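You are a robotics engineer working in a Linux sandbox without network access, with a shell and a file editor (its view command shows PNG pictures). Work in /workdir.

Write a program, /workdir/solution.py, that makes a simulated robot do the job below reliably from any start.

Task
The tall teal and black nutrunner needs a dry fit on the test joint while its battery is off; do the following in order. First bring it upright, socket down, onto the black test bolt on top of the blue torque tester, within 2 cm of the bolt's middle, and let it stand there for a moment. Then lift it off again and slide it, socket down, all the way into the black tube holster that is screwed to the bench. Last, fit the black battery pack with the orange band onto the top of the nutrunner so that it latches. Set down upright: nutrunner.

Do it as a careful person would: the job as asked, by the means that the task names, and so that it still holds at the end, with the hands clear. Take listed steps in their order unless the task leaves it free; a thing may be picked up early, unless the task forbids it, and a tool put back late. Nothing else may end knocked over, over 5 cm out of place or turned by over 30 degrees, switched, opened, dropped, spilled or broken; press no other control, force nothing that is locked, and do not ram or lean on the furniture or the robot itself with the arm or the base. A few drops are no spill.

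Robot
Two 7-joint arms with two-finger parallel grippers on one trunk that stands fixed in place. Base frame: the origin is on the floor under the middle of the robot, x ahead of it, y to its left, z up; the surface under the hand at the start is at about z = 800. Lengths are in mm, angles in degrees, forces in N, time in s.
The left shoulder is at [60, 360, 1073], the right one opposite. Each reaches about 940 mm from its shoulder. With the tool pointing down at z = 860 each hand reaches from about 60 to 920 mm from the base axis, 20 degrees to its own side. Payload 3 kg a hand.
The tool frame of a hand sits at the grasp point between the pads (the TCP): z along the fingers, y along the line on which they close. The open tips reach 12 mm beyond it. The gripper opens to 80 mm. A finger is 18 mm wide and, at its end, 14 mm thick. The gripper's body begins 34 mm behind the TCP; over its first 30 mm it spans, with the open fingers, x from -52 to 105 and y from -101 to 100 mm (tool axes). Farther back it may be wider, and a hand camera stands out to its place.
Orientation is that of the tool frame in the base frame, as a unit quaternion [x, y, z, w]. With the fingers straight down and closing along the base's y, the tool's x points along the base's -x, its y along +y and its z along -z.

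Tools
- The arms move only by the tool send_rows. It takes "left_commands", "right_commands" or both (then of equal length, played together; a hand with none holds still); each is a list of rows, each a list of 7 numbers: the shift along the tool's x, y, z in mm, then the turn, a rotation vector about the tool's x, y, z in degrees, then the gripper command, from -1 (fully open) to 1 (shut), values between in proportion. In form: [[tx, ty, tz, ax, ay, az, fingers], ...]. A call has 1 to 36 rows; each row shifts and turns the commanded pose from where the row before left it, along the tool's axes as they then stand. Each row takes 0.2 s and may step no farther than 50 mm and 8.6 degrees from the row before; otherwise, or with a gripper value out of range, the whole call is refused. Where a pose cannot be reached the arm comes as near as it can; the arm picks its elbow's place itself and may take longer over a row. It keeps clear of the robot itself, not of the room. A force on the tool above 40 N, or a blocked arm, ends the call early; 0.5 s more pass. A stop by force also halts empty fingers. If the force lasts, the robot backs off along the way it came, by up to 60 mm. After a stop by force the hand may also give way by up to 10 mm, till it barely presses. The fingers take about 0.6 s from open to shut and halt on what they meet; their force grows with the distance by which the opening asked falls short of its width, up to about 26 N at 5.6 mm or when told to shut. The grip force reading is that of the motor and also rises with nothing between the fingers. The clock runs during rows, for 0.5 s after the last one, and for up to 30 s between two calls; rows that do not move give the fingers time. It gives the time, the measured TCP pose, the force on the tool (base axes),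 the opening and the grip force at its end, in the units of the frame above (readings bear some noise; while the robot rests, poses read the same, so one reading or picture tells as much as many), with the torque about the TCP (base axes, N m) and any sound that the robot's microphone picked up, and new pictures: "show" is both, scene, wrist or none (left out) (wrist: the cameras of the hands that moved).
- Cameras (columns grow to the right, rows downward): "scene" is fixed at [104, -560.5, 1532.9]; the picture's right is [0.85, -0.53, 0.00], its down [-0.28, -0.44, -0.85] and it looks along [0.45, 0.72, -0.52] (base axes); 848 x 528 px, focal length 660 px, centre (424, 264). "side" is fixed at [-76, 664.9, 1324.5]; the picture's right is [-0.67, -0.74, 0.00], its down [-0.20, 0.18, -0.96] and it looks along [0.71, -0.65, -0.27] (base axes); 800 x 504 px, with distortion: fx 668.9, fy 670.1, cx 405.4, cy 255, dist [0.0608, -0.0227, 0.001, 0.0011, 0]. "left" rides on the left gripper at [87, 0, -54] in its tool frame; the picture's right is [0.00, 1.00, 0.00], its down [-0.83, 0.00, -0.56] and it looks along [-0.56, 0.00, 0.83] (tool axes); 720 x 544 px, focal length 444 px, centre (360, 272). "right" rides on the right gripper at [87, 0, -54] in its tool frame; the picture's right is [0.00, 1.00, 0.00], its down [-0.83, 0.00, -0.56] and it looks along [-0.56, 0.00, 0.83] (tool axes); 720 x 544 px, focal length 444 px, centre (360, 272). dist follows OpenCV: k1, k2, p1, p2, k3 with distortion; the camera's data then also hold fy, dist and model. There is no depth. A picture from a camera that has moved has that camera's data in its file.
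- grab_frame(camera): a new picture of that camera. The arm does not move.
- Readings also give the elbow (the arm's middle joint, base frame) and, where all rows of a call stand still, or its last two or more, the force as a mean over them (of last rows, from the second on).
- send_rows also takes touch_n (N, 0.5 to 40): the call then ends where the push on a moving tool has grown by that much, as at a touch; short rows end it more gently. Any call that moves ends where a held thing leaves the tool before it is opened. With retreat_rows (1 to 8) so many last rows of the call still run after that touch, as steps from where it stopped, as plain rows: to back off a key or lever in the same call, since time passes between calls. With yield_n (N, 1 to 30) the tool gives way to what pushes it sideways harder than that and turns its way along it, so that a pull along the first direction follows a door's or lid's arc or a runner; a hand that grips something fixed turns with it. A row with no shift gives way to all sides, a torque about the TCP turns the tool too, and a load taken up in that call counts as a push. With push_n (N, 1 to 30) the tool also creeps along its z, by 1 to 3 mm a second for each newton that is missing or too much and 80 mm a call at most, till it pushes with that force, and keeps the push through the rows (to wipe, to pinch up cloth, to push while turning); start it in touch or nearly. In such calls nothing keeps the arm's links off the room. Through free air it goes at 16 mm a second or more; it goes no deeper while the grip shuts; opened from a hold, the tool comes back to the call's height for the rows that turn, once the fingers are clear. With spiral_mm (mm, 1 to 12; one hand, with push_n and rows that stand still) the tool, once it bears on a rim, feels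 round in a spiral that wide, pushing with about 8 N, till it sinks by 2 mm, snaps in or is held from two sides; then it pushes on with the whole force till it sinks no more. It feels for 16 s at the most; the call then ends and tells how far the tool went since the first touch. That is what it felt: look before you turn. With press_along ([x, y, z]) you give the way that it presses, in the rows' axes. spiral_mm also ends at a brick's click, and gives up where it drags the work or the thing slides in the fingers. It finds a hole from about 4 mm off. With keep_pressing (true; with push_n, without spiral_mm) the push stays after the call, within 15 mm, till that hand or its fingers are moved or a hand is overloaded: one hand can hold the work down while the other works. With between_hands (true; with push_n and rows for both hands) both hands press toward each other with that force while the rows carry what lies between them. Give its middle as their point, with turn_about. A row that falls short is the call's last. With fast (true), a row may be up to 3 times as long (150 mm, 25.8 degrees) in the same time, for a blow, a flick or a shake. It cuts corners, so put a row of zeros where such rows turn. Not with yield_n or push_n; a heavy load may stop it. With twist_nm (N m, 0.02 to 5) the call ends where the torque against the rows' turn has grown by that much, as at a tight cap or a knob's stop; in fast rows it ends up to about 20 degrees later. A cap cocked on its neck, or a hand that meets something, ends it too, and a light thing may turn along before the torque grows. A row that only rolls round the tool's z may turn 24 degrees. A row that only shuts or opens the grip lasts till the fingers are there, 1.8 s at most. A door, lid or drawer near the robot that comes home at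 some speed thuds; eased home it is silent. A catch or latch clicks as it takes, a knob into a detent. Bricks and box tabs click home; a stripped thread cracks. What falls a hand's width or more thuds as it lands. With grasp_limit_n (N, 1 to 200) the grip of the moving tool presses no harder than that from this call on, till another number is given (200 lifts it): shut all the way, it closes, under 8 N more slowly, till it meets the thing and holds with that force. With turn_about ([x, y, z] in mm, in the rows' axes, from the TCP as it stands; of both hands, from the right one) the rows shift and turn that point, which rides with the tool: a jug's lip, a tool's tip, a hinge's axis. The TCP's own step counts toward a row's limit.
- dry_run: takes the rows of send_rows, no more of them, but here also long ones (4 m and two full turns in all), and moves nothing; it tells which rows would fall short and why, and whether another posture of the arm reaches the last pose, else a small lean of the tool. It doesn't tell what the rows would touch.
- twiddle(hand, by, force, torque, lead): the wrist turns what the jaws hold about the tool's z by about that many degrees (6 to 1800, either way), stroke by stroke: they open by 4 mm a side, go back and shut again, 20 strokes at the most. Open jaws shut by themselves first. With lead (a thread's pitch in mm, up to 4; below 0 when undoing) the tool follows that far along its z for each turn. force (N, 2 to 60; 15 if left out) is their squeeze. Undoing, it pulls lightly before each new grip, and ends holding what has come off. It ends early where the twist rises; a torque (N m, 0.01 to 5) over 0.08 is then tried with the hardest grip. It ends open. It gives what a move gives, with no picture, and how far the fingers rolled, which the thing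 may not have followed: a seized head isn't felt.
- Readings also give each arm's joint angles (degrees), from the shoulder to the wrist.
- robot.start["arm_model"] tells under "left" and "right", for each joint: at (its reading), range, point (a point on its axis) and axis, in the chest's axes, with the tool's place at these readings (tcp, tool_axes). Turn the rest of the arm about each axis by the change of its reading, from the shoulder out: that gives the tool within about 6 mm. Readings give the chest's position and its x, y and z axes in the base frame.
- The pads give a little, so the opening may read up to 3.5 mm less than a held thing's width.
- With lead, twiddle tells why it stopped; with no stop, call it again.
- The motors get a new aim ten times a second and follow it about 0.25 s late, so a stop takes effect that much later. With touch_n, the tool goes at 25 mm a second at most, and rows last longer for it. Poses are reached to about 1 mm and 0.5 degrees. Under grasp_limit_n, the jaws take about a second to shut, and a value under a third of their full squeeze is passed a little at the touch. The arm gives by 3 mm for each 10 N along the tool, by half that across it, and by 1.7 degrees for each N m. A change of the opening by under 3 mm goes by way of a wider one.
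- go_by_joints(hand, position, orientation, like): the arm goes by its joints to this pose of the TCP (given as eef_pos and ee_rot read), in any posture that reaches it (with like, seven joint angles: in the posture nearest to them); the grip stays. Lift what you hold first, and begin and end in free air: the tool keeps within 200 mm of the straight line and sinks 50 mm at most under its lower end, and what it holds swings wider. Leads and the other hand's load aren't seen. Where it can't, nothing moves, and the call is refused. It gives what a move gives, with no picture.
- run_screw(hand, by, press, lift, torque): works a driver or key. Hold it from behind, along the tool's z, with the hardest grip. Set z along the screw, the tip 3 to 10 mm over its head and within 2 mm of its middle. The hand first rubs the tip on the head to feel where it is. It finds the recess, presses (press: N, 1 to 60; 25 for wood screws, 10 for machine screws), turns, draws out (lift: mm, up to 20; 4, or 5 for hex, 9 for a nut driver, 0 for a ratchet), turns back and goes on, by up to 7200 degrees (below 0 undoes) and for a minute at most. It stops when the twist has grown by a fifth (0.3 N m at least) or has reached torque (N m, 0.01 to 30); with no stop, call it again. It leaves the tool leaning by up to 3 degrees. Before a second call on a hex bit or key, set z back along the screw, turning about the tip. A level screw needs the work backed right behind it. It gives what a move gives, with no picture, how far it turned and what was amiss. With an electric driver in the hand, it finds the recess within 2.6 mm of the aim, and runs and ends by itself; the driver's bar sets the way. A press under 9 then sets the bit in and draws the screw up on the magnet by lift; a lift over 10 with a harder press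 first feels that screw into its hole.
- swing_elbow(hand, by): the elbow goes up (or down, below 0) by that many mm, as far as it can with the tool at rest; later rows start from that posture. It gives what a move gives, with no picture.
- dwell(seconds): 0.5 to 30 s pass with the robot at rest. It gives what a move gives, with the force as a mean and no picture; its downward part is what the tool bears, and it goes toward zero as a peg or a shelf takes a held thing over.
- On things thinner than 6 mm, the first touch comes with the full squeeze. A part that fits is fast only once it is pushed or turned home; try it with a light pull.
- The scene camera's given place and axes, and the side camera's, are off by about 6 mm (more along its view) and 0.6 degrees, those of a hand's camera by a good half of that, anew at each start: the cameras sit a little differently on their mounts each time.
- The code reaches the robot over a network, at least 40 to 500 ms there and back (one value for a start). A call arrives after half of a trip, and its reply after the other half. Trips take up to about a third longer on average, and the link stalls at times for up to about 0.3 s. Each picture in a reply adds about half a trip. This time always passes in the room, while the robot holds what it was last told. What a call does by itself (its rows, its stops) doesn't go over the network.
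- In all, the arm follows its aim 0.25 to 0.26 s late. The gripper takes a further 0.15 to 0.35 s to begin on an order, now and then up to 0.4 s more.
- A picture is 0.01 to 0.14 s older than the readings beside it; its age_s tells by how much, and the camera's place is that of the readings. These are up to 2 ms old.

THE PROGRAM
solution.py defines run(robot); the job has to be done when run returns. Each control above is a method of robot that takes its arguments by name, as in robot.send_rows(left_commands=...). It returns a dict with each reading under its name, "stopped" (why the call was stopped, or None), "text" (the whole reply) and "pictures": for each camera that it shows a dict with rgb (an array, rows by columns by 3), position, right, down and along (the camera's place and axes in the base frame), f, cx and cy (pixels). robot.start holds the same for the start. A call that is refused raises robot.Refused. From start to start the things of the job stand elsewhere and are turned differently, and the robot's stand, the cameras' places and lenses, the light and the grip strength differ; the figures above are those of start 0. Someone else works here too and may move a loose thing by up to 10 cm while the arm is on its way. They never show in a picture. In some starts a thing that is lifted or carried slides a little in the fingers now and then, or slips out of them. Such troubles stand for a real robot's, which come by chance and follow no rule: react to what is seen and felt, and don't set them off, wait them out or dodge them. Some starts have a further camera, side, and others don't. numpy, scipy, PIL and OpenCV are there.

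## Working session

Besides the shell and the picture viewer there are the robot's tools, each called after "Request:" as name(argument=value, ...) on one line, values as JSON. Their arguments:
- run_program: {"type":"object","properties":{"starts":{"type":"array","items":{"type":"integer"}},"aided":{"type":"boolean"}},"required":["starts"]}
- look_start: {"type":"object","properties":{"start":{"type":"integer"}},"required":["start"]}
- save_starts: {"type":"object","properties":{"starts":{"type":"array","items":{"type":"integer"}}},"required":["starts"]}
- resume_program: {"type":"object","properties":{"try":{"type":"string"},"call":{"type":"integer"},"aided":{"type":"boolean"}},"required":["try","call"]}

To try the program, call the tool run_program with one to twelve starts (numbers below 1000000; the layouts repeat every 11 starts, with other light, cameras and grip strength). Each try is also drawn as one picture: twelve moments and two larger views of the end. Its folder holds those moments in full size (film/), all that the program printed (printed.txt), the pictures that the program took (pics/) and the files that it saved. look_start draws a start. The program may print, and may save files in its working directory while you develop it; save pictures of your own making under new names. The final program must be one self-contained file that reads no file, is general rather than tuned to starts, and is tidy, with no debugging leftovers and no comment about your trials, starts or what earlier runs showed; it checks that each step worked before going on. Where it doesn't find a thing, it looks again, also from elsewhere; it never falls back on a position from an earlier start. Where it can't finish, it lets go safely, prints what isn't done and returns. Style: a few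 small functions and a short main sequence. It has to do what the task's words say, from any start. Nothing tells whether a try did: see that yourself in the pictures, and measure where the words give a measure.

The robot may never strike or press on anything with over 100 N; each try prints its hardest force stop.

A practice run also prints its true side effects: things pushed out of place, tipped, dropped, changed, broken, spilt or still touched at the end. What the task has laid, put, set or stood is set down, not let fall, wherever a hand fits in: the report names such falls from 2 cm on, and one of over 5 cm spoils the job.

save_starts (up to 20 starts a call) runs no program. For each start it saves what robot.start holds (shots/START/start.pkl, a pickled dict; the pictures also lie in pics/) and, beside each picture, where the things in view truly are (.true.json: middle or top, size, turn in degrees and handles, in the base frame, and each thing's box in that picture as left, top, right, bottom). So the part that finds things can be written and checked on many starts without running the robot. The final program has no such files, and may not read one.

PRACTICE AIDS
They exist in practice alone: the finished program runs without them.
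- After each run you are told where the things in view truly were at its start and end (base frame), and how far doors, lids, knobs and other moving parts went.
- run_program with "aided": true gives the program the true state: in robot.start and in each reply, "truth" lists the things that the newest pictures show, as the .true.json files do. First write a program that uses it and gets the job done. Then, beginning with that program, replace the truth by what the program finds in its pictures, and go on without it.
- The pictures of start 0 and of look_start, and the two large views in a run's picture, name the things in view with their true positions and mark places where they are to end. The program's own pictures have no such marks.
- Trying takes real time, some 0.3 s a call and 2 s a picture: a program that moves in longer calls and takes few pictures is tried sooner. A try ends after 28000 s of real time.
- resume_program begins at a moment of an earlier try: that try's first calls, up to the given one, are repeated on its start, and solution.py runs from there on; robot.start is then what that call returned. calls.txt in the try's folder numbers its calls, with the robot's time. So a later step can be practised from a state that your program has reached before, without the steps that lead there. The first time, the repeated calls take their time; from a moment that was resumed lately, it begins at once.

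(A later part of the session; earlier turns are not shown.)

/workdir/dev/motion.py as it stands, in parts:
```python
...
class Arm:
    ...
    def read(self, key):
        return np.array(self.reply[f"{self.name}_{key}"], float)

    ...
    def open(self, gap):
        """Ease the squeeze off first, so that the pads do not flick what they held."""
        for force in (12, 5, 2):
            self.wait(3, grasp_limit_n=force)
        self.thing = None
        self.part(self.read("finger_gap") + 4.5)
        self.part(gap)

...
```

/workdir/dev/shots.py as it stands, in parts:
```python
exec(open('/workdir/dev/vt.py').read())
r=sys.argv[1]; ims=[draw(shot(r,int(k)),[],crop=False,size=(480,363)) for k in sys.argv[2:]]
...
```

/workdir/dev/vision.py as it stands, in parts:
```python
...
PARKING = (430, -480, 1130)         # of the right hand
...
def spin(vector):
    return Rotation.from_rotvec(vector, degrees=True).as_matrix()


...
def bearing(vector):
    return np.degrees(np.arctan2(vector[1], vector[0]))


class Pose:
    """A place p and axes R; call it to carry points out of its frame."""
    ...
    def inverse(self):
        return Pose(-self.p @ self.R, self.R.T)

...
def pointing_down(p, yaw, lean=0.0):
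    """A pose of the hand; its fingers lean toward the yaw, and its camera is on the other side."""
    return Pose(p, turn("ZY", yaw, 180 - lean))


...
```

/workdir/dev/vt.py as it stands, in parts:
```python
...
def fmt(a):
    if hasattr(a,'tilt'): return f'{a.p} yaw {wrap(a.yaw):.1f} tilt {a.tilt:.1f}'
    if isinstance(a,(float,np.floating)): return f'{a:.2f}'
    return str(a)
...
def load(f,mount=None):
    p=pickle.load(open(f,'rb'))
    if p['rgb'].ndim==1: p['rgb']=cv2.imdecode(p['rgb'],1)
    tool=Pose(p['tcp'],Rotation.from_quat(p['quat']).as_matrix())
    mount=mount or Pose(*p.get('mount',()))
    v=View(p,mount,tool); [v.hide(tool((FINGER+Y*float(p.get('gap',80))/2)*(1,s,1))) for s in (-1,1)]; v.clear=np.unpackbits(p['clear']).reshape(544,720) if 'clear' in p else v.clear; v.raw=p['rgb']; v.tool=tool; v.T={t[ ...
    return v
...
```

```bash
cd /workdir; cat > dev/lg.sh <<'E'
# lg.sh RUN T0 T1 [width]
awk -v a=$2 -v b=$3 '/^t /{t=$2} /LOOK/{t=$4} t>=a&&t<=b' /workdir/runs/$1/printed.txt | sed -E 's/achieve\///; s/ el [0-9]+//; s/ M \[[^]]*\]//; s/ \| bat.*//; s/  +/ /g; s/\[ /[/g; s/; the commanded pose is now the measured one//; s/out of reach, approached as far as the arm can/OOR/; s/[a-z_]+\/([a-z_]+\/[a-z_]+\/[a-z_]+ )/\1/' | cut -c1-${4:-300}
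E
sh dev/lg.sh 038_start3 88 135; echo; sh dev/lg.sh 038_start6 190 215;  echo; sh dev/lg.sh 038_start15 66 74;  sh dev/lg.sh 038_start15 270 290
```

```text
t 89.8 dry_fit/rise/move [490.1 30.7 1169.3] yaw -25 F [-0.1 -0.2 -8.3] gap 62.0 30.2 | other F [-0.1 -0.9 -0.3] gap 46.2
t 93.1 bring/carry/move [723.8 71.1 1162.1] yaw -25 F [1. 1.2 -2.5] gap 0.1 23.9 STOP ['stopped in row 14 (left hand): the held thing left the tool'] | other F [0.1 0.5 0.5] gap 47.0
Trouble: the nutrunner slipped out of the left hand.
t 95.0 catch/hold/wait [722.8 68. 1087.5] yaw 65 F [-0.2 -0.3 0. ] gap 46.9 29.7 
t 97.4 catch/shift/move [721.8 70. 1187.1] yaw -25 F [0.1 0.1 -0.1] gap 0.1 23.5 
t 99.6 catch/part/wait [721.8 70. 1187.1] yaw -25 F [-0.1 -0.1 -0.1] gap 79.5 0.1 
 LOOK 7 t 100.4 clear_hand/catch/look_at_load | cor [723.0, 70.0, 992.0] -31.0 1
 near 0.78 5 [721.6 68.1 852.8] yaw -30.7 tilt 1.1 [234.7 -0.2 -0.2]
t 103.0 catch/put_down/move [723.4 67.9 1151.6] yaw 65 F [0.2 0.3 -8.2] gap 46.6 29.0 | other F [-0.1 -0.5 -0.5] gap 79.5
t 106.0 catch/put_down/move [563.6 90.8 1149.2] yaw 71 F [0.2 0.1 -8.8] gap 46.6 29.1 | other F [0.6 -0.7 -0.1] gap 79.5
t 108.5 catch/put_down/move [563.7 92.4 1059.6] yaw 71 F [0.1 -0.1 -8.3] gap 46.6 29.0 | other F [0.6 -0.3 0.5] gap 79.5
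t 110.9 clear_hand/catch/bring/carry/move [562.3 92.7 1059.9] yaw 71 F [0. 0.1 -8.6] gap 46.6 29.6 | other F [-0.6 0.5 -0.6] gap 79.5
 LOOK 8 t 111.7 clear_hand/put_down/bring/look_at_load | cor [564.0, 97.0, 965.0] -26.0 0
 near 0.84 1 [564.4 97.1 824.9] yaw -25.3 tilt 0.3 [235.1 0.6 0.3]
t 114.2 clear_hand/catch/bring/carry/move [561.8 94. 1060.1] yaw 71 F [-0. 0.2 -9. ] gap 46.6 29.8 | other F [-0.6 -0.2 -0.3] gap 79.5
t 117.3 clear_hand/put_down/shift/move [562.2 94.1 1035.4] yaw 71 F [-0.1 0.7 -6.7] gap 46.6 29.2 STOP ['stopped in row 12 (right hand): touch'] | other F [0.2 -0.3 -0.6] gap 79.5
t 118.6 clear_hand/catch/let_go/force/wait [562.1 94.1 1035.4] yaw 71 F [0.2 0.2 -5.5] gap 46.6 29.1 | other F [-0.2 -0.7 -0.2] gap 79.5
t 119.8 clear_hand/catch/let_go/shift/move [561.7 93.6 1035.4] yaw 71 F [0.4 0.3 -4.8] gap 46.6 29.1 | other F [0.4 -0.1 0.3] gap 79.5
t 121.2 clear_hand/catch/let_go/force/wait [561.5 93.5 1035.6] yaw 71 F [-0. 0.4 -1.6] gap 46.6 29.7 | other F [-0.8 0.1 -0.7] gap 79.5
t 122.4 clear_hand/catch/let_go/open/wait [561.9 93.5 1035.6] yaw 71 F [0.4 0.2 -0.6] gap 46.9 12.7 | other F [0.1 -0.2 0.1] gap 79.5
t 123.5 clear_hand/catch/let_go/open/wait [561.9 93.5 1035.6] yaw 71 F [0.1 0.3 -2.7] gap 46.9 6.5 | other F [0.3 0.8 -0.2] gap 79.5
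t 124.7 clear_hand/catch/let_go/open/wait [562. 93.5 1035.6] yaw 71 F [0.1 0.1 -4.8] gap 47.3 2.9 | other F [-0.1 -0.3 0.2] gap 79.5
t 127.0 clear_hand/catch/put_down/open/part/wait [561.5 93.2 1035. ] yaw 71 F [0.1 0.1 -0.5] gap 50.9 0.0 | other F [0.1 0.2 -1.2] gap 79.5
t 128.8 clear_hand/catch/put_down/open/part/wait [561.5 93.2 1035. ] yaw 71 F [0.2 -0.1 -0. ] gap 80.3 0.1 | other F [-0.4 -0.2 0.3] gap 79.5
t 132.3 clear_hand/put_down/shift/move [538.8 27.7 1033. ] yaw 71 F [-0.1 -0. -0.4] gap 80.3 0.0 | other F [-0.5 0. -0.5] gap 79.5

 LOOK 14 t 190.4 holster/look_at_load | cor [700.0, 26.0, 1051.0] -26.0 0
 near 0.85 1 [700.1 25. 911.4] yaw -25.1 tilt 0.2 [24.6 -0.4 257.7]
t 193.4 bring/carry/move [696.9 124.5 1166.1] yaw -26 F [-0. -0.3 -8.5] gap 62.0 20.9 | other F [0.1 0.5 0.6] gap 45.9
 LOOK 15 t 194.4 holster/bring/look_at_load | cor [697.0, 124.0, 1047.0] -26.0 0
 near 0.88 1 [696.6 123.5 907.1] yaw -25.0 tilt 0.2 [24.9 -0.4 257.8]
t 197.2 bring/carry/move [698. 125.6 1167.4] yaw -25 F [-0.1 -0.1 -8.5] gap 62.0 21.7 | other F [-0.3 -0.7 0.5] gap 45.9
t 198.6 holster/bring/carry/move [706. 140.6 1166.5] yaw -26 F [-0.4 0. -8.9] gap 62.0 21.0 ['right hand OOR: row 3 (row 3: joint 1 at its end (1 is at the shoulder); short by 9.0 mm and 0.0 degrees)'] | other F [-0.4 0. 1.2] gap 45.9
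Trouble: the left hand did not get where it was sent.
t 199.6 clear_hand/put_down/move [705.8 140.4 1166.5] yaw -26 F [-1.1 0.6 -8.1] gap 62.0 20.9 ['right hand OOR: row 1 (row 1: joint 1 at its end (1 is at the shoulder); short by 8.0 mm and 1.0 degrees)'] | other F [0.1 0.7 -0.5] gap 45.9
t 201.6 withdraw/part/wait [703. 133.6 1097.1] yaw 65 F [-0.2 -0.1 0.1] gap 80.0 0.0 
t 205.6 withdraw/shift/move [639.5 -2.9 1096.6] yaw 66 F [-0. -0. -0.2] gap 80.0 0.0 
t 213.0 clear_hand/withdraw/move [430.2 -480.4 1129.9] yaw -0 F [0.2 -0. -0.4] gap 80.0 0.1 

 LOOK 6 t 66.6 dry_fit/post_guard/look_at_load | cor [398.0, 296.0, 940.0] -25.0 0
 near 0.89 1 [396.4 295.6 801.1] yaw -24.6 tilt 0.5 [26.2 -1. 258.5]
t 73.9 dry_fit/post_guard/move [346.7 54.2 1029.6] yaw 56 F [-0.1 0.1 -0.3] gap 79.9 0.0 ['right hand OOR: row 25 (row 25: joint 5 at its end (1 is at the shoulder); short by 19.0 mm and 3.0 degrees)'] 
Trouble: the right hand did not get where it was sent.
t 271.2 post_guard/carry/move [518.5 144.7 1061.5] yaw -25 F [0.6 0.3 -0.1] gap 61.6 20.7 
 LOOK 17 t 272.0 dry_fit/post_guard/look_at_load | cor [520.0, 144.0, 940.0] -25.0 0
 near 0.90 1 [519.5 143.8 800.9] yaw -24.8 tilt 0.1 [26.6 -2.3 259.2]
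t 273.1 dry_fit/post_guard/move [355.4 49. 1028.4] yaw 56 F [-0.4 -0.5 0.9] gap 79.9 0.1 ['right hand OOR: row 2 (row 2: joint 5 at its end (1 is at the shoulder); short by 7.0 mm and 2.0 degrees)'] 
Trouble: the right hand did not get where it was sent.
t 275.7 clear_hand/put_down/move [518.3 144.4 1176.2] yaw -25 F [-0.4 0.5 0.3] gap 0.0 16.5 STOP ['heard: click', 'stopped in row 11 (left hand): the held thing left the tool'] 
t 277.9 clear_hand/part/wait [518.4 144.4 1176.1] yaw -25 F [0.1 0. 0.1] gap 79.9 0.0 
t 280.3 clear_hand/rise/move [518.4 144.4 1176.1] yaw -25 F [0. 0. -0.] gap 79.9 0.1 
t 283.2 dry_fit/find/lookouts/move [420.5 141.8 1388.9] yaw 0 F [-0.1 0.5 0.1] gap 79.9 0.1 
 LOOK 18 t 284.0 take/find/lookouts | cor [565.0, 122.0, 825.0] 151.0 86
 fit nutrunner 0.85 0.76 [632.5 242.5 813. ] yaw 172.2 tilt 85.4
```

```bash
cd /workdir; cat > dev/ik.py <<'E'
exec(open('/workdir/dev/vt.py').read())
from scipy.optimize import least_squares
AM=pickle.load(open('/workdir/shots/0/start.pkl','rb'))['arm_model']
def fk(q,side):
    m=AM[side]; T=Pose(); P=[]
    for a,a0,p,ax in zip(q,m['at'],m['point'],m['axis']):
        P.append(T(p)+1073*Z); T=T*Pose(p,spin((a-a0)*np.array(ax)))*Pose(-np.array(p))
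    return T*Pose(m['tcp'],Rotation.from_matrix(np.array(m['tool_axes']).T).as_matrix())+1073*Z,np.array(P)
def ik(goal,side,q0,w=.02):
    lo,hi=np.array(AM[side]['range']).T
    def f(q):
        T,P=fk(q,side); d=T.inverse()*goal
        return np.r_[d.p,4*Rotation.from_matrix(d.R).as_rotvec(degrees=True),w*q[2],.002*(q-q0)]
    r=least_squares(f,np.clip(q0,lo+1,hi-1),bounds=(lo,hi),max_nfev=60); return r.x,np.linalg.norm(r.fun[:6])
if __name__=='__main__':
  q0=np.array([20,33,11,93,123,47,-142.]); print(fmt(fk(q0,'right')[0]))
  np.set_printoptions(precision=0)
  for p in ((418,140),(606,155),(357,190),(489,30),(399,296),(490,-26),(450,-23),(542,344),(380,-90),(350,400),(750,75),(770,255),(720,170),(465,95)):
    h=bearing(np.subtract(p,(60,-360)))
    for rel in (25,):
        c=pointing_down((*p,990),h+rel,90)
        print(p,round(h+rel),*[f'{q} {e:.0f}' for q,e in (ik(g,'right',q0) for g in (c*Pose(-130*Z),c,c+110*Z))])
  for g in (pointing_down(PARKING,0),pointing_down((620,-400,1100),40,90),pointing_down((600,-450,1130),20,60),pointing_down((520,-450,1130),20,45)): print(ik(g,'right',q0))
E
python dev/ik.py; grep -h "out of reach" runs/038*/printed.txt | sed 's/ F \[.*approached as far as the arm can//' | cut -c1-220
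```

```text
[ 716.6    96.78 1068.23] yaw 67.4 tilt 90.5
(418, 140) 79 [  33.    0.    0.  155.  131.   73. -162.] 0 [  45.   13.    0.  136.  142.   65. -162.] 0 [  47.   -0.    0.  135.  138.   53. -152.] 0
(606, 155) 68 [  28.   17.    0.  131.  136.   66. -158.] 0 [  37.   31.    0.  107.  141.   55. -156.] 0 [  38.   21.    0.  107.  137.   46. -147.] 0
(357, 190) 87 [  40.    2.    0.  153.  131.   73. -161.] 0 [  53.   15.    0.  134.  142.   64. -162.] 0 [  54.    1.    0.  133.  138.   53. -152.] 0
(489, 30) 67 [  18.   -4.    0.  161.  128.   75. -162.] 0 [  32.    9.    0.  143.  142.   67. -163.] 0 [  34.   -6.    0.  141.  138.   54. -152.] 0
(399, 296) 88 [  47.   15.    0.  133.  135.   66. -158.] 0 [  56.   29.    0.  110.  142.   56. -156.] 0 [  57.   19.    0.  109.  137.   47. -148.] 0
(490, -26) 63 [  10.   -9.   -0.  166.  125.   77. -162.] 0 [  27.    5.    0.  149.  141.   69. -164.] 0 [  29.  -11.    0.  148.  138.   55. -152.] 0
(450, -23) 66 [  10.  -13.   -0.  171.  122.   78. -162.] 0 [  29.    1.    0.  154.  141.   70. -164.] 0 [  31.  -16.    0.  153.  137.   55. -152.] 0
(542, 344) 81 [  44.   30.    0.  110.  136.   58. -153.] 0 [  51.   48.    0.   79.  137.   45. -147.] 0 [  52.   39.    0.   78.  131.   38. -138.] 0
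(380, -90) 65 [  52.  -24.  -68.  174.   90.   70. -166.] 43 [  23.  -13.    0.  171.  136.   74. -165.] 0 [  28.  -36.    0.  170.  132.   54. -147.] 0
(350, 400) 94 [  56.   25.    0.  118.  136.   61. -155.] 0 [  64.   40.    0.   91.  139.   49. -151.] 0 [  64.   31.    1.   90.  134.   41. -142.] 0
(750, 75) 57 [  20.   25.    0.  118.  136.   61. -155.] 0 [  28.   41.    0.   91.  139.   49. -151.] 0 [  28.   32.    0.   90.  134.   41. -142.] 0
(770, 255) 66 [  32.   43.    0.   88.  134.   51. -147.] 0 [  46.   82.  -29.   25.  140.   34. -115.] 0 [  40.   69.   -0.   30.  108.   27. -110.] 0
(720, 170) 64 [  27.   29.    0.  111.  136.   59. -153.] 0 [  35.   46.    0.   81.  138.   46. -148.] 0 [  35.   37.    0.   81.  131.   39. -139.] 0
(465, 95) 73 [  26.   -0.    0.  156.  130.   74. -162.] 0 [  39.   13.    0.  137.  142.   65. -162.] 0 [  41.   -1.    0.  136.  138.   53. -152.] 0
(array([-19., -30.,   1., 140.,   0.,  71., -18.]), np.float64(0.0002658585598086041))
(array([ -19.,   -3.,   -0.,  140.,  113.,   70., -141.]), np.float64(7.32969058767188e-05))
(array([ -11.,  -15.,   -0.,  139.,   90.,   26., -106.]), np.float64(0.00018674779727636786))
(array([-14., -30.,   1., 151.,  53.,  30., -74.]), np.float64(0.0003281726661736149))
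t 73.9 achieve/dry_fit/post_guard/move [ 346.7   54.2 1029.6] yaw 56 el 1129: row 25 (row 25: joint 5 at its end (1 is at the shoulder); short by 19.0 mm and 3.0 degrees)'] 
t 173.0 achieve/dry_fit/post_guard/move [ 351.3   51.3 1029.7] yaw 56 el 1160: row 2 (row 2: joint 5 at its end (1 is at the shoulder); short by 7.0 mm and 1.0 degrees)'] 
t 273.1 achieve/dry_fit/post_guard/move [ 355.4   49.  1028.4] yaw 56 el 1193: row 2 (row 2: joint 5 at its end (1 is at the shoulder); short by 7.0 mm and 2.0 degrees)'] 
t 767.2 achieve/dry_fit/take/take_hold/reach_for/move [530.  133.6 901. ] yaw -91 el 1372: row 4 (row 4: the arm would meet the other arm; short by 5.0 mm and 0.0 degrees)', 'stops so far: 1, the hardest at 40 N'] 
t 198.6 achieve/holster/lower_into/bring/carry/move [ 706.   140.6 1166.5] yaw -26 el 1346: row 3 (row 3: joint 1 at its end (1 is at the shoulder); short by 9.0 mm and 0.0 degrees)'] | other F [-0.4  0.   1.2] gap 45.9
t 199.6 achieve/clear_hand/put_down/move [ 705.8  140.4 1166.5] yaw -26 el 1346: row 1 (row 1: joint 1 at its end (1 is at the shoulder); short by 8.0 mm and 1.0 degrees)'] | other F [ 0.1  0.7 -0.5] gap 45.9
```

```bash
cd /workdir; ls; ls dev; wc -l dev/vision.py dev/motion.py dev/tail.py; cat dev/vision.py
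```

```text
__pycache__
dev
pics
runs
shots
solution.py
start0
aided.py
base.py
bench.py
brief.py
build.sh
cal_test.py
dims.py
dims2.py
e1.py
e2.py
e3.py
e4.py
e5.py
e6.py
e7.py
e8.py
ed.py
ik.py
inject.py
lg.sh
m0.py
mont.py
motion.py
motion_old.py
motion_v2.py
motion_v3.py
ortho.py
shots.py
state.py
summ.py
t1.py
t2.py
tail.py
vision.py
vision_v2.py
vision_v3.py
vt.py
x1.py
x2.py
x3.py
x4.py
x5.py
x6.py
  387 dev/vision.py
  501 dev/motion.py
   35 dev/tail.py
  923 total
"""Dry-fit the nutrunner on the test bolt, holster it and latch its battery on.

The left arm does the job. Things are found by fitting outline models to the
pictures of its hand camera. Lengths are in mm, angles in degrees, forces in N.
"""
from collections import namedtuple
from contextlib import suppress
from itertools import product

import cv2
import numpy as np
from scipy.spatial.transform import Rotation

X, Y, Z = np.eye(3)
CAMERA_AT = (87, 0, -54)            # a hand's camera, in its tool frame
SHOULDERS = {"left": (60, 360, 1073), "right": (60, -360, 1073)}
BENCH = 800
TRAVEL = 1170                       # a height of the hand that clears the standing nutrunner
ON_BOLT, IN_HOLSTER = 54.7, 15.5    # heights of the seated nutrunner's foot over the bench
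FREE_SPOT = (-20, -185, 0)          # bare bench, in the tester's frame
CARRY_YAW = -25                     # of the nutrunner, with its trigger away from the right hand
PARKING = (430, -480, 1130)         # of the right hand
# Place, yaw and lean of the hand: to look over the bench, and to look at the fixtures from round their middle.
LOOKOUTS = [((420, 140, 1390), 0, -20), ((650, 120, 1270), -180, -20), ((620, 60, 1200), -10, -15),
            ((450, -40, 1280), -30, -20), ((540, 330, 1260), 0, -20)]
SIDES = [((-110, 20, 365), -15, -15), ((-10, 105, 360), -90, -10), ((-95, -135, 355), 55, 0)]
# Offsets, ever farther out, at which to try a fit.
PROBES = [0.5 * k ** 0.5 * np.array([np.cos(2.4 * k), np.sin(2.4 * k)]) for k in (0, *range(20))]
# Slacks: how far a fitted pose may be expected to shift along and turn about each axis.
LEVEL = np.array([20, 20, 3, 0.01, 0.01, 20])
LOOSE = np.array([20, 20, 20, 10, 10, 10])
IN_HAND = np.array([5, 5, 5, 5, 5, 2])
MOUNT = np.array([3, 3, 3, 0.35, 0.35, 0.35])


# ---------------------------------------------------------------- geometry

def turn(axes, *angles):
    return Rotation.from_euler(axes, np.squeeze(angles), degrees=True).as_matrix()


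def spin(vector):
    return Rotation.from_rotvec(vector, degrees=True).as_matrix()


def wrap(angle, middle=0.0, span=360.0):
    return (angle - middle + span / 2) % span - span / 2 + middle


def bearing(vector):
    return np.degrees(np.arctan2(vector[1], vector[0]))


class Pose:
    """A place p and axes R; call it to carry points out of its frame."""

    def __init__(self, p=(0, 0, 0), R=np.eye(3)):
        self.p, self.R = np.array(p, float), R

    def __call__(self, points):
        return np.asarray(points) @ self.R.T + self.p

    def __mul__(self, other):
        return Pose(self(other.p), self.R @ other.R)

    def __add__(self, shift):
        return Pose(self.p + shift, self.R)

    def at_height(self, z):
        return self + (z - self.p[2]) * Z

    def inverse(self):
        return Pose(-self.p @ self.R, self.R.T)

    @property
    def yaw(self):
        return bearing(self.R[:, 1]) - 90

    @property
    def tilt(self):
        return np.degrees(np.arccos(np.clip(self.R[2, 2], -1, 1)))


def upright(p, yaw):
    return Pose(p, turn("Z", yaw))


def pointing_down(p, yaw, lean=0.0):
    """A pose of the hand; its fingers lean toward the yaw, and its camera is on the other side."""
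    return Pose(p, turn("ZY", yaw, 180 - lean))


def heading(p):
    return bearing(np.subtract(p, SHOULDERS["left"]))


def overreach(hand, side="left"):
    """The shift by which a pose of the hand lies beyond the arm's stretch; zero where it does not."""
    shoulder = hand.inverse()(SHOULDERS[side])
    span = hand(turn("Z", bearing(shoulder)) @ (88, 0, -207)) - SHOULDERS[side]
    return span * max(1 - 708 / np.linalg.norm(span), 0)


# ---------------------------------------------------------------- shapes

def lathe(*profile, at=(0, 0)):
    """Points of a round part, from (radius, height) pairs."""
    a = np.linspace(0, 2 * np.pi, 40, endpoint=False)
    return np.vstack([np.c_[at[0] + r * np.cos(a), at[1] + r * np.sin(a), 0 * a + z] for r, z in profile])


def block(x, y, z, rounding=0.0):
    """Points of a box with rounded edges, from its three spans."""
    ball = np.array([d for d in product((-1, -0.4, 0, 0.4, 1), repeat=3) if max(map(abs, d)) == 1])
    ball = rounding * ball / np.linalg.norm(ball, axis=1, keepdims=True)
    middle, half = np.mean([x, y, z], axis=1), np.ptp([x, y, z], axis=1) / 2 - rounding
    corners = [middle + half * s + ball[(ball * s >= 0).all(axis=1)] for s in product((-1, 1), repeat=3)]
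    return np.unique(np.vstack(corners), axis=0)


def standing(*heights):
    return [upright((BENCH + height) * Z, yaw) for height in heights for yaw in range(0, 360, 20)]


def lying(middle, height, tilt, roll=0, step=20):
    """Postures all round of a tilted thing whose middle is at a height over the bench."""
    return [Pose((BENCH + height) * Z, turn("ZYZ", yaw, tilt, roll)) * Pose(-middle * Z) for yaw in range(0, 360, step)]


def grips(gap, at, yaws, lean):
    """Grasps at a point of a thing: the hand's pose there, and the gap of the fingers on their way to it."""
    return [(pointing_down(at, yaw, lean), gap) for yaw in yaws]


# A thing is a set of convex parts round the middle of its foot. A part hides those of its own and of lower
# layers, and does not show where it faces away. Colours are relative to the bench top.
# A thing is looked for in its postures, with any of its rolls, give or take its slack.
Part = namedtuple("Part", "layer colour points facing", defaults=[0 * Z])
Thing = namedtuple("Thing", "name anchor postures slack parts grasps rolls", defaults=[(), [0]])
BLACK, SLATE, DARK, GREY, PALE = [(level,) * 3 for level in (0.17, 0.28, 0.45, 0.66, 1)]
TEAL, ORANGE, BLUE = (0.27, 0.38, 0.39), (0.75, 0.35, 0.19), (0.39, 0.53, 0.71)
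LIT_TEAL, LIT_ORANGE, INDIGO = (0.38, 0.47, 0.48), (1, 0.57, 0.37), (0.29, 0.32, 0.6)

# The nutrunner's contact plate and trigger are on its +y side, the direction switch on its +x side.
HEAD, PLATE = block((-24.8, 24.8), (-30.9, 30.6), (244.5, 280), 7.1), block((-16.6, 16.6), (31, 34.2), (271.7, 289.5))
TRIGGER, SWITCH = block((-7.7, 7.7), (20, 32.2), (178.3, 222), 4), block((25, 33.8), (-13, 1), (255, 268.4), 2)
# The left hand holds it by the head; the right one makes a loose collar round the handle.
HEAD_GRASP, COLLAR = pointing_down((0, 1, 260), 0, 6), pointing_down(190 * Z, 90, 90)
NUTRUNNER = Thing("nutrunner", (0, 0, 240), standing(0, IN_HOLSTER, ON_BOLT), LEVEL, [
    Part(0, BLACK, lathe((11.7, 0), (11.7, 33))),
    Part(0, BLACK, lathe((13.2, 33), (13.2, 92))),
    Part(1, GREY, lathe((14.2, 92), (21.8, 104.2), (22.9, 139.3))),
    Part(2, BLACK, lathe((20.2, 146.3), (22, 190), (19.4, 244))),
    Part(2, ORANGE, TRIGGER), Part(3, TEAL, HEAD), Part(3, TEAL, PLATE), Part(3, ORANGE, SWITCH)],
    [(HEAD_GRASP, 80)])
FALLEN = Thing("nutrunner", (0, 0, 160), lying(160, 25, 88, -90, 8) + lying(160, 55, 78, -90, 8), LOOSE, [
    Part(0, SLATE, lathe((11.9, 0), (11.9, 35))),
    Part(0, SLATE, lathe((13.3, 33), (13.3, 92))),
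    Part(1, INDIGO, lathe((13.4, 59), (13.4, 70))),
    Part(1, PALE, lathe((13.3, 89), (20.3, 102), (22, 108), (22.7, 138), (19.8, 146))),
    Part(2, SLATE, lathe((19.9, 145), (20.6, 198), (19.5, 238))),
    Part(2, SLATE, lathe((18.5, 233), (24, 246))),
    Part(3, LIT_ORANGE, TRIGGER, Y), Part(3, LIT_TEAL, HEAD), Part(3, LIT_TEAL, PLATE), Part(4, LIT_ORANGE, SWITCH, X)],
    grips(80, (0, 1, 261), (0, 180), 70) + grips(64, (0, 18, 261), [270], 70) + grips(58, 165 * Z, range(0, 360, 20), -90),
    range(0, 360, 30))
# The battery's contacts are on its +y end.
CASE = block((-24.9, 24.9), (-30.9, 30.9), (0, 52), 6)
BATTERY = Thing("battery", (0, 0, 40), standing(0), LEVEL, [
    Part(0, BLACK, CASE.clip(max=(50, 50, 38.5))),
    Part(1, ORANGE, block((-25.4, 25.4), (-31.4, 31.4), (36.5, 42.5), 2.4)),
    Part(2, BLACK, CASE.clip(min=(-50, -50, 41.7)))],
    grips(80, 28 * Z, (90, 270), 0) + grips(80, 28 * Z, range(0, 360, 90), 15))
TIPPED = BATTERY._replace(postures=lying(26, 25, 90) + lying(26, 31, 90, 90) + lying(26, 26, 180),
                          grasps=grips(80, 28 * Z, (90, 180), -70) + grips(80, 28 * Z, [90], -160))
# The tester's frame lies under its test bolt.
TESTER = Thing("torque tester", (0, -20, 40), standing(0), LEVEL, [
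    Part(0, BLUE, block((-54.8, 54.8), (-79.9, 39.8), (0, 40), 4.3)),
    Part(1, PALE, block((-35, 35), (-68.1, -42.1), (40, 40.5))),
    Part(1, DARK, lathe((19.6, 40), (19.6, 51.2), (18.6, 52.2)))])
HOLSTER = Thing("holster", (0, 0, 20), standing(0), LEVEL, [
    Part(0, DARK, block((-49.8, 49.8), (-49.8, 49.8), (0, 7.5))),
    *[Part(1, PALE, lathe((6.2, 7.5), (6.2, 8.5), (4.5, 11), at=at)) for at in product((-38, 38), repeat=2)],
    Part(2, BLACK, lathe((21.4, 7.5), (21.4, 93.7)))])
FINGER = np.vstack([block((-11, 11), (-3, 17), (0, 15)), block((-13, 13), (0, 32), (-34, -25))])


# ---------------------------------------------------------------- vision

def features(rgb):
    """Darkness and two hues of colours that are relative to the bench top."""
    r, g, b = np.moveaxis(np.asarray(rgb, np.float32), -1, 0)
    light = (r + g + b) / 3
    return np.stack([np.maximum(0.85 - light, 0), *[1.2 * (c - g) / (light + 0.15) for c in (r, b)]], -1)


def fill(image, pixels, value):
    cv2.fillConvexPoly(image, cv2.convexHull(np.round(8 * pixels).astype(np.int32)), value, shift=3)


class View:
    """A picture of the hand camera, with the camera's corrected pose."""

    def __init__(self, picture, mount, tool):
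        axes = np.c_[picture["right"], picture["down"], picture["along"]]
        self.camera = Pose(tool(CAMERA_AT), Rotation.from_matrix(axes).as_matrix()) * mount
        self.f, self.centre = picture["f"], np.array([picture["cx"], picture["cy"]]) - 0.5
        self.rgb = picture["rgb"].astype(np.float32)
        light = self.rgb.mean(axis=2)
        low, high = np.percentile(light, [65, 90])
        self.rgb /= np.median(self.rgb[(light >= low) & (light <= high)], axis=0) + 1
        self.soft, self.small = cv2.GaussianBlur(self.rgb, (0, 0), 0.8), {}
        self.clear = np.ones(light.shape, np.uint8)

    def project(self, points):
        local = self.camera.inverse()(points)
        return self.centre + self.f * local[..., :2] / np.maximum(local[..., 2:], 10)

    def onto(self, pixel, z):
        """The point at height z that a pixel shows."""
        ray = self.camera.R @ np.r_[(pixel - self.centre) / self.f, 1]
        return self.camera.p + ray * (z - self.camera.p[2]) / min(ray[2], -0.05)

    def shrunk(self, zoom):
        """The picture's features at a smaller size, and as a fourth channel where it is clear."""
        if zoom not in self.small:
            full = np.dstack([features(self.rgb) * self.clear[..., None], self.clear])
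            self.small[zoom] = cv2.resize(full, None, fx=zoom, fy=zoom, interpolation=cv2.INTER_AREA)
        return self.small[zoom]

    def parts(self, thing, pose):
        """The parts of a thing that do not face away."""
        sight = pose.inverse()(self.camera.p)
        return [part for part in thing.parts if part.facing @ sight >= -0.45 * np.hypot(*sight[:2])]

    def hide(self, points):
        fill(self.clear, self.project(points), 0)


def sample(image, pixels):
    return cv2.remap(image, pixels.astype(np.float32), None, cv2.INTER_LINEAR)


def outline(view, thing, pose):
    """Points on the visible outlines of a thing's parts, and their normals in the picture."""
    rims = []
    for part in view.parts(thing, pose):
        points = pose(part.points)
        pixels = view.project(points)
        ring = cv2.convexHull(pixels.astype(np.float32), returnPoints=False)[:, 0]
        ring = np.r_[ring, ring[0]]
        sides = np.diff(pixels[ring], axis=0)
        lengths = np.linalg.norm(sides, axis=1) + 1e-9
        normals = sides[:, ::-1] * (1, -1) / lengths[:, None]
        rims.append((part, points[ring], lengths, normals, (normals * pixels[ring[:-1]]).sum(axis=1)))
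    found = []
    for part, corners, lengths, normals, _ in rims:
        marks = np.r_[0, np.cumsum(lengths)]
        steps = np.linspace(0, marks[-1], int(np.clip(marks[-1] / 3, 8, 160)), endpoint=False)
        points = np.stack([np.interp(steps, marks, c) for c in corners.T], axis=1)
        pixels = view.project(points)
        seen = sample(view.clear, pixels[None])[0] > 0
        for other, _, _, walls, offsets in rims:
            if other is not part and other.layer >= part.layer:
                seen &= (pixels @ walls.T - offsets).max(axis=1) > 1
        found.append(np.c_[points, normals[np.searchsorted(marks, steps, "right") - 1]][seen])
    return np.hsplit(np.vstack(found), [3])


def edges(view, points, normals, reach):
    """For outline points, the distance in pixels to an edge within about reach mm, and how clear it is."""
    width = np.clip(reach * view.f / np.linalg.norm(points - view.camera.p, axis=1), 2, 30)[:, None]
    steps = np.arange(-2 * np.ceil(width.max()), 2 * np.ceil(width.max()) + 0.1, 0.5)
    pixels = view.project(points)[:, None] + steps[:, None] * normals[:, None]
    along = normals[:, None, ::-1] * (1, -1)
    colours = sum(sample(view.soft, pixels + k * along) for k in (-1.5, 0, 1.5)) / 3
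    slope = np.linalg.norm(np.gradient(colours, 0.5, axis=1), axis=2)
    contrast = slope / (colours.mean(axis=2) + 0.15) * cv2.erode(sample(view.clear, pixels), np.ones((1, 7)))
    peak = (slope > np.roll(slope, 1, axis=1)) & (slope >= np.roll(slope, -1, axis=1))
    merit = peak * np.minimum(contrast, 0.6) * np.exp(-(steps / width) ** 2)
    row, best = np.arange(len(points)), merit[:, 1:-1].argmax(axis=1) + 1
    before, at, after = (slope[row, best + k] for k in (-1, 0, 1))
    fine = np.clip(0.25 * (after - before) / np.maximum(2 * at - before - after, 1e-6), -0.25, 0.25)
    return steps[best] + fine, np.clip(contrast[row, best] / 0.15 - 0.25, 0, 1), width[:, 0]


def edge_terms(view, thing, pose, reach):
    """Edge distances, their weights and scales, and their slopes by the thing's and the camera's pose."""
    points, normals = outline(view, thing, pose)
    if not len(points):
        return np.zeros((0, 15))
    local = view.camera.inverse()(points)
    slope = np.c_[normals, -(normals * local[:, :2]).sum(axis=1) / local[:, 2]] * view.f / local[:, 2:]
    outer = slope @ view.camera.R.T
    return np.c_[np.transpose(edges(view, points, normals, reach)),
                 outer, np.radians(np.cross(points - pose(thing.anchor), outer)),
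                 -slope, -np.radians(np.cross(local, slope))]


def fit(views, things, poses, slack, mount_slack=np.zeros(6), reaches=(6, 4, 2.5, 1.5, 1, 0.7)):
    """Fit the things' outlines to the views. Slack is how far each may shift and turn.

    Returns their poses and the correction of the camera's mount, which the views take on.
    """
    poses, mount = list(poses), Pose()
    slack = np.r_[np.tile(slack, len(things)), mount_slack]
    moved = np.zeros(len(slack))
    for reach in reaches:
        rows = []
        for view, (k, thing) in product(views, enumerate(things)):
            terms = edge_terms(view, thing, poses[k], reach)
            rows.append(np.c_[terms[:, :3], np.kron(np.eye(len(things))[k], terms[:, 3:9]), terms[:, 9:]])
        rows = np.vstack(rows)
        (miss, clear, width), slopes, step = rows[:, :3].T, rows[:, 3:] * slack, 0 * moved
        for scale in (1, 0.6, 0.4, 0.3):
            weighted = slopes.T * clear / (1 + ((miss - slopes @ step) / (scale * width)) ** 2) / width ** 2
            step = np.linalg.solve(weighted @ slopes + np.eye(len(slack)), weighted @ miss - moved)
        moved += step
        *changes, camera = [Pose(d[:3], spin(d[3:])) for d in (step * slack).reshape(-1, 6)]
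        for k, change in enumerate(changes):
            pivot = poses[k](things[k].anchor)
            poses[k] = change * (poses[k] + -pivot) + pivot
        mount = mount * camera
        for view in views:
            view.camera = view.camera * camera
    return poses, mount


def support(view, thing, pose):
    """The share of a thing's visible outline that lies on edges of the picture."""
    miss, clear, width = edge_terms(view, thing, pose, 1)[:, :3].T
    return (np.sqrt(clear) * (abs(miss) < 0.5 * width)).sum() / max(len(miss), 45)


def match(view, thing, pose, radius):
    """Slide a drawing of the thing over the picture, up to radius pixels; the likeness and the best pose."""
    anchor, parts = pose(thing.anchor), view.parts(thing, pose)
    zoom = 1 / np.clip(np.round(3.5 * view.f / np.linalg.norm(anchor - view.camera.p)), 2, 8)
    shapes = [(view.project(pose(part.points)) + 0.5) * zoom - 0.5 for part in parts]
    corner = np.floor(np.vstack(shapes).min(axis=0)).clip(-60, 400) - 5
    size = (np.vstack(shapes).max(axis=0) - corner + 6).clip(12, 300).astype(int)
    drawing, inside = np.zeros((*size[::-1], 3), np.float32), np.zeros(size[::-1], np.float32)
    for part, shape in zip(parts, shapes):
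        fill(drawing, shape - corner, features(part.colour).tolist())
        fill(inside, shape - corner, 1)
    margin = int(radius * zoom)
    patch = cv2.warpAffine(view.shrunk(zoom), np.c_[np.eye(2), margin - corner], tuple(size + 2 * margin))
    weight = cv2.dilate(inside, np.ones((7, 7))) * (1 if radius else patch[..., 3])
    drawing[..., 0] -= (weight * drawing[..., 0]).sum() / (weight.sum() + 1)
    drawing *= weight[..., None]
    common, square, light = (cv2.matchTemplate(a, b, cv2.TM_CCORR) for a, b in (
        (patch[..., :3], drawing), ((patch[..., :3] ** 2).sum(axis=2), weight), (patch[..., 0], weight)))
    likeness = 2 * common / (square - light ** 2 / (weight.sum() + 1) + (drawing ** 2).sum() + 1)
    _, best, _, place = cv2.minMaxLoc(likeness)
    pixel = view.project(anchor) + (np.array(place) - margin) / zoom
    return best, pose + (view.onto(pixel, anchor[2]) - anchor)


def best_fit(view, guesses, least_likeness):
    """The best fit from any of the guesses (thing, pose), as such a pair; None if none is convincing."""
    scored = []
    for thing, guess in guesses:
        (pose,), _ = fit([view], [thing], [guess], thing.slack)
        scored.append((support(view, thing, pose), match(view, thing, pose, 0)[0], (thing, pose)))
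    share, likeness, found = max(scored, key=lambda s: s[0] + s[1], default=(0, 0, None))
    DEBUG('fit', *([found[0].name, share, likeness, found[1]] if found else []))
    return found if share > 0.6 and likeness > least_likeness else None


def refind(view, thing, pose):
    """Look for a thing close to where it should be."""
    return best_fit(view, [(thing, pose), (thing, match(view, thing, pose, 30)[1])], 0.3)


def search(view, *things):
    """Look all over a picture for one of the things."""
    guesses = []
    for thing in things:
        matches = []
        for pixel in product(range(60, 720, 120), range(54, 544, 109)):
            if 200 < view.onto(pixel, BENCH)[0] < 1000:
                anchors = [posture(thing.anchor) for posture in thing.postures]
                poses = [posture + (view.onto(pixel, a[2]) - a) for posture, a in zip(thing.postures, anchors)]
                matches += sorted((match(view, thing, pose, 63) for pose in poses), key=lambda m: -m[0])[:4]
        for _, pose in sorted((m for m in matches if abs(m[1].p[1] - 150) < 550), key=lambda m: -m[0])[:16]:
            rolled = [match(view, thing, pose * upright(0 * Z, roll), 15) for roll in thing.rolls]
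            guesses.append((thing, max(rolled, key=lambda m: m[0])[1]))
    return best_fit(view, guesses, 0.42)
```

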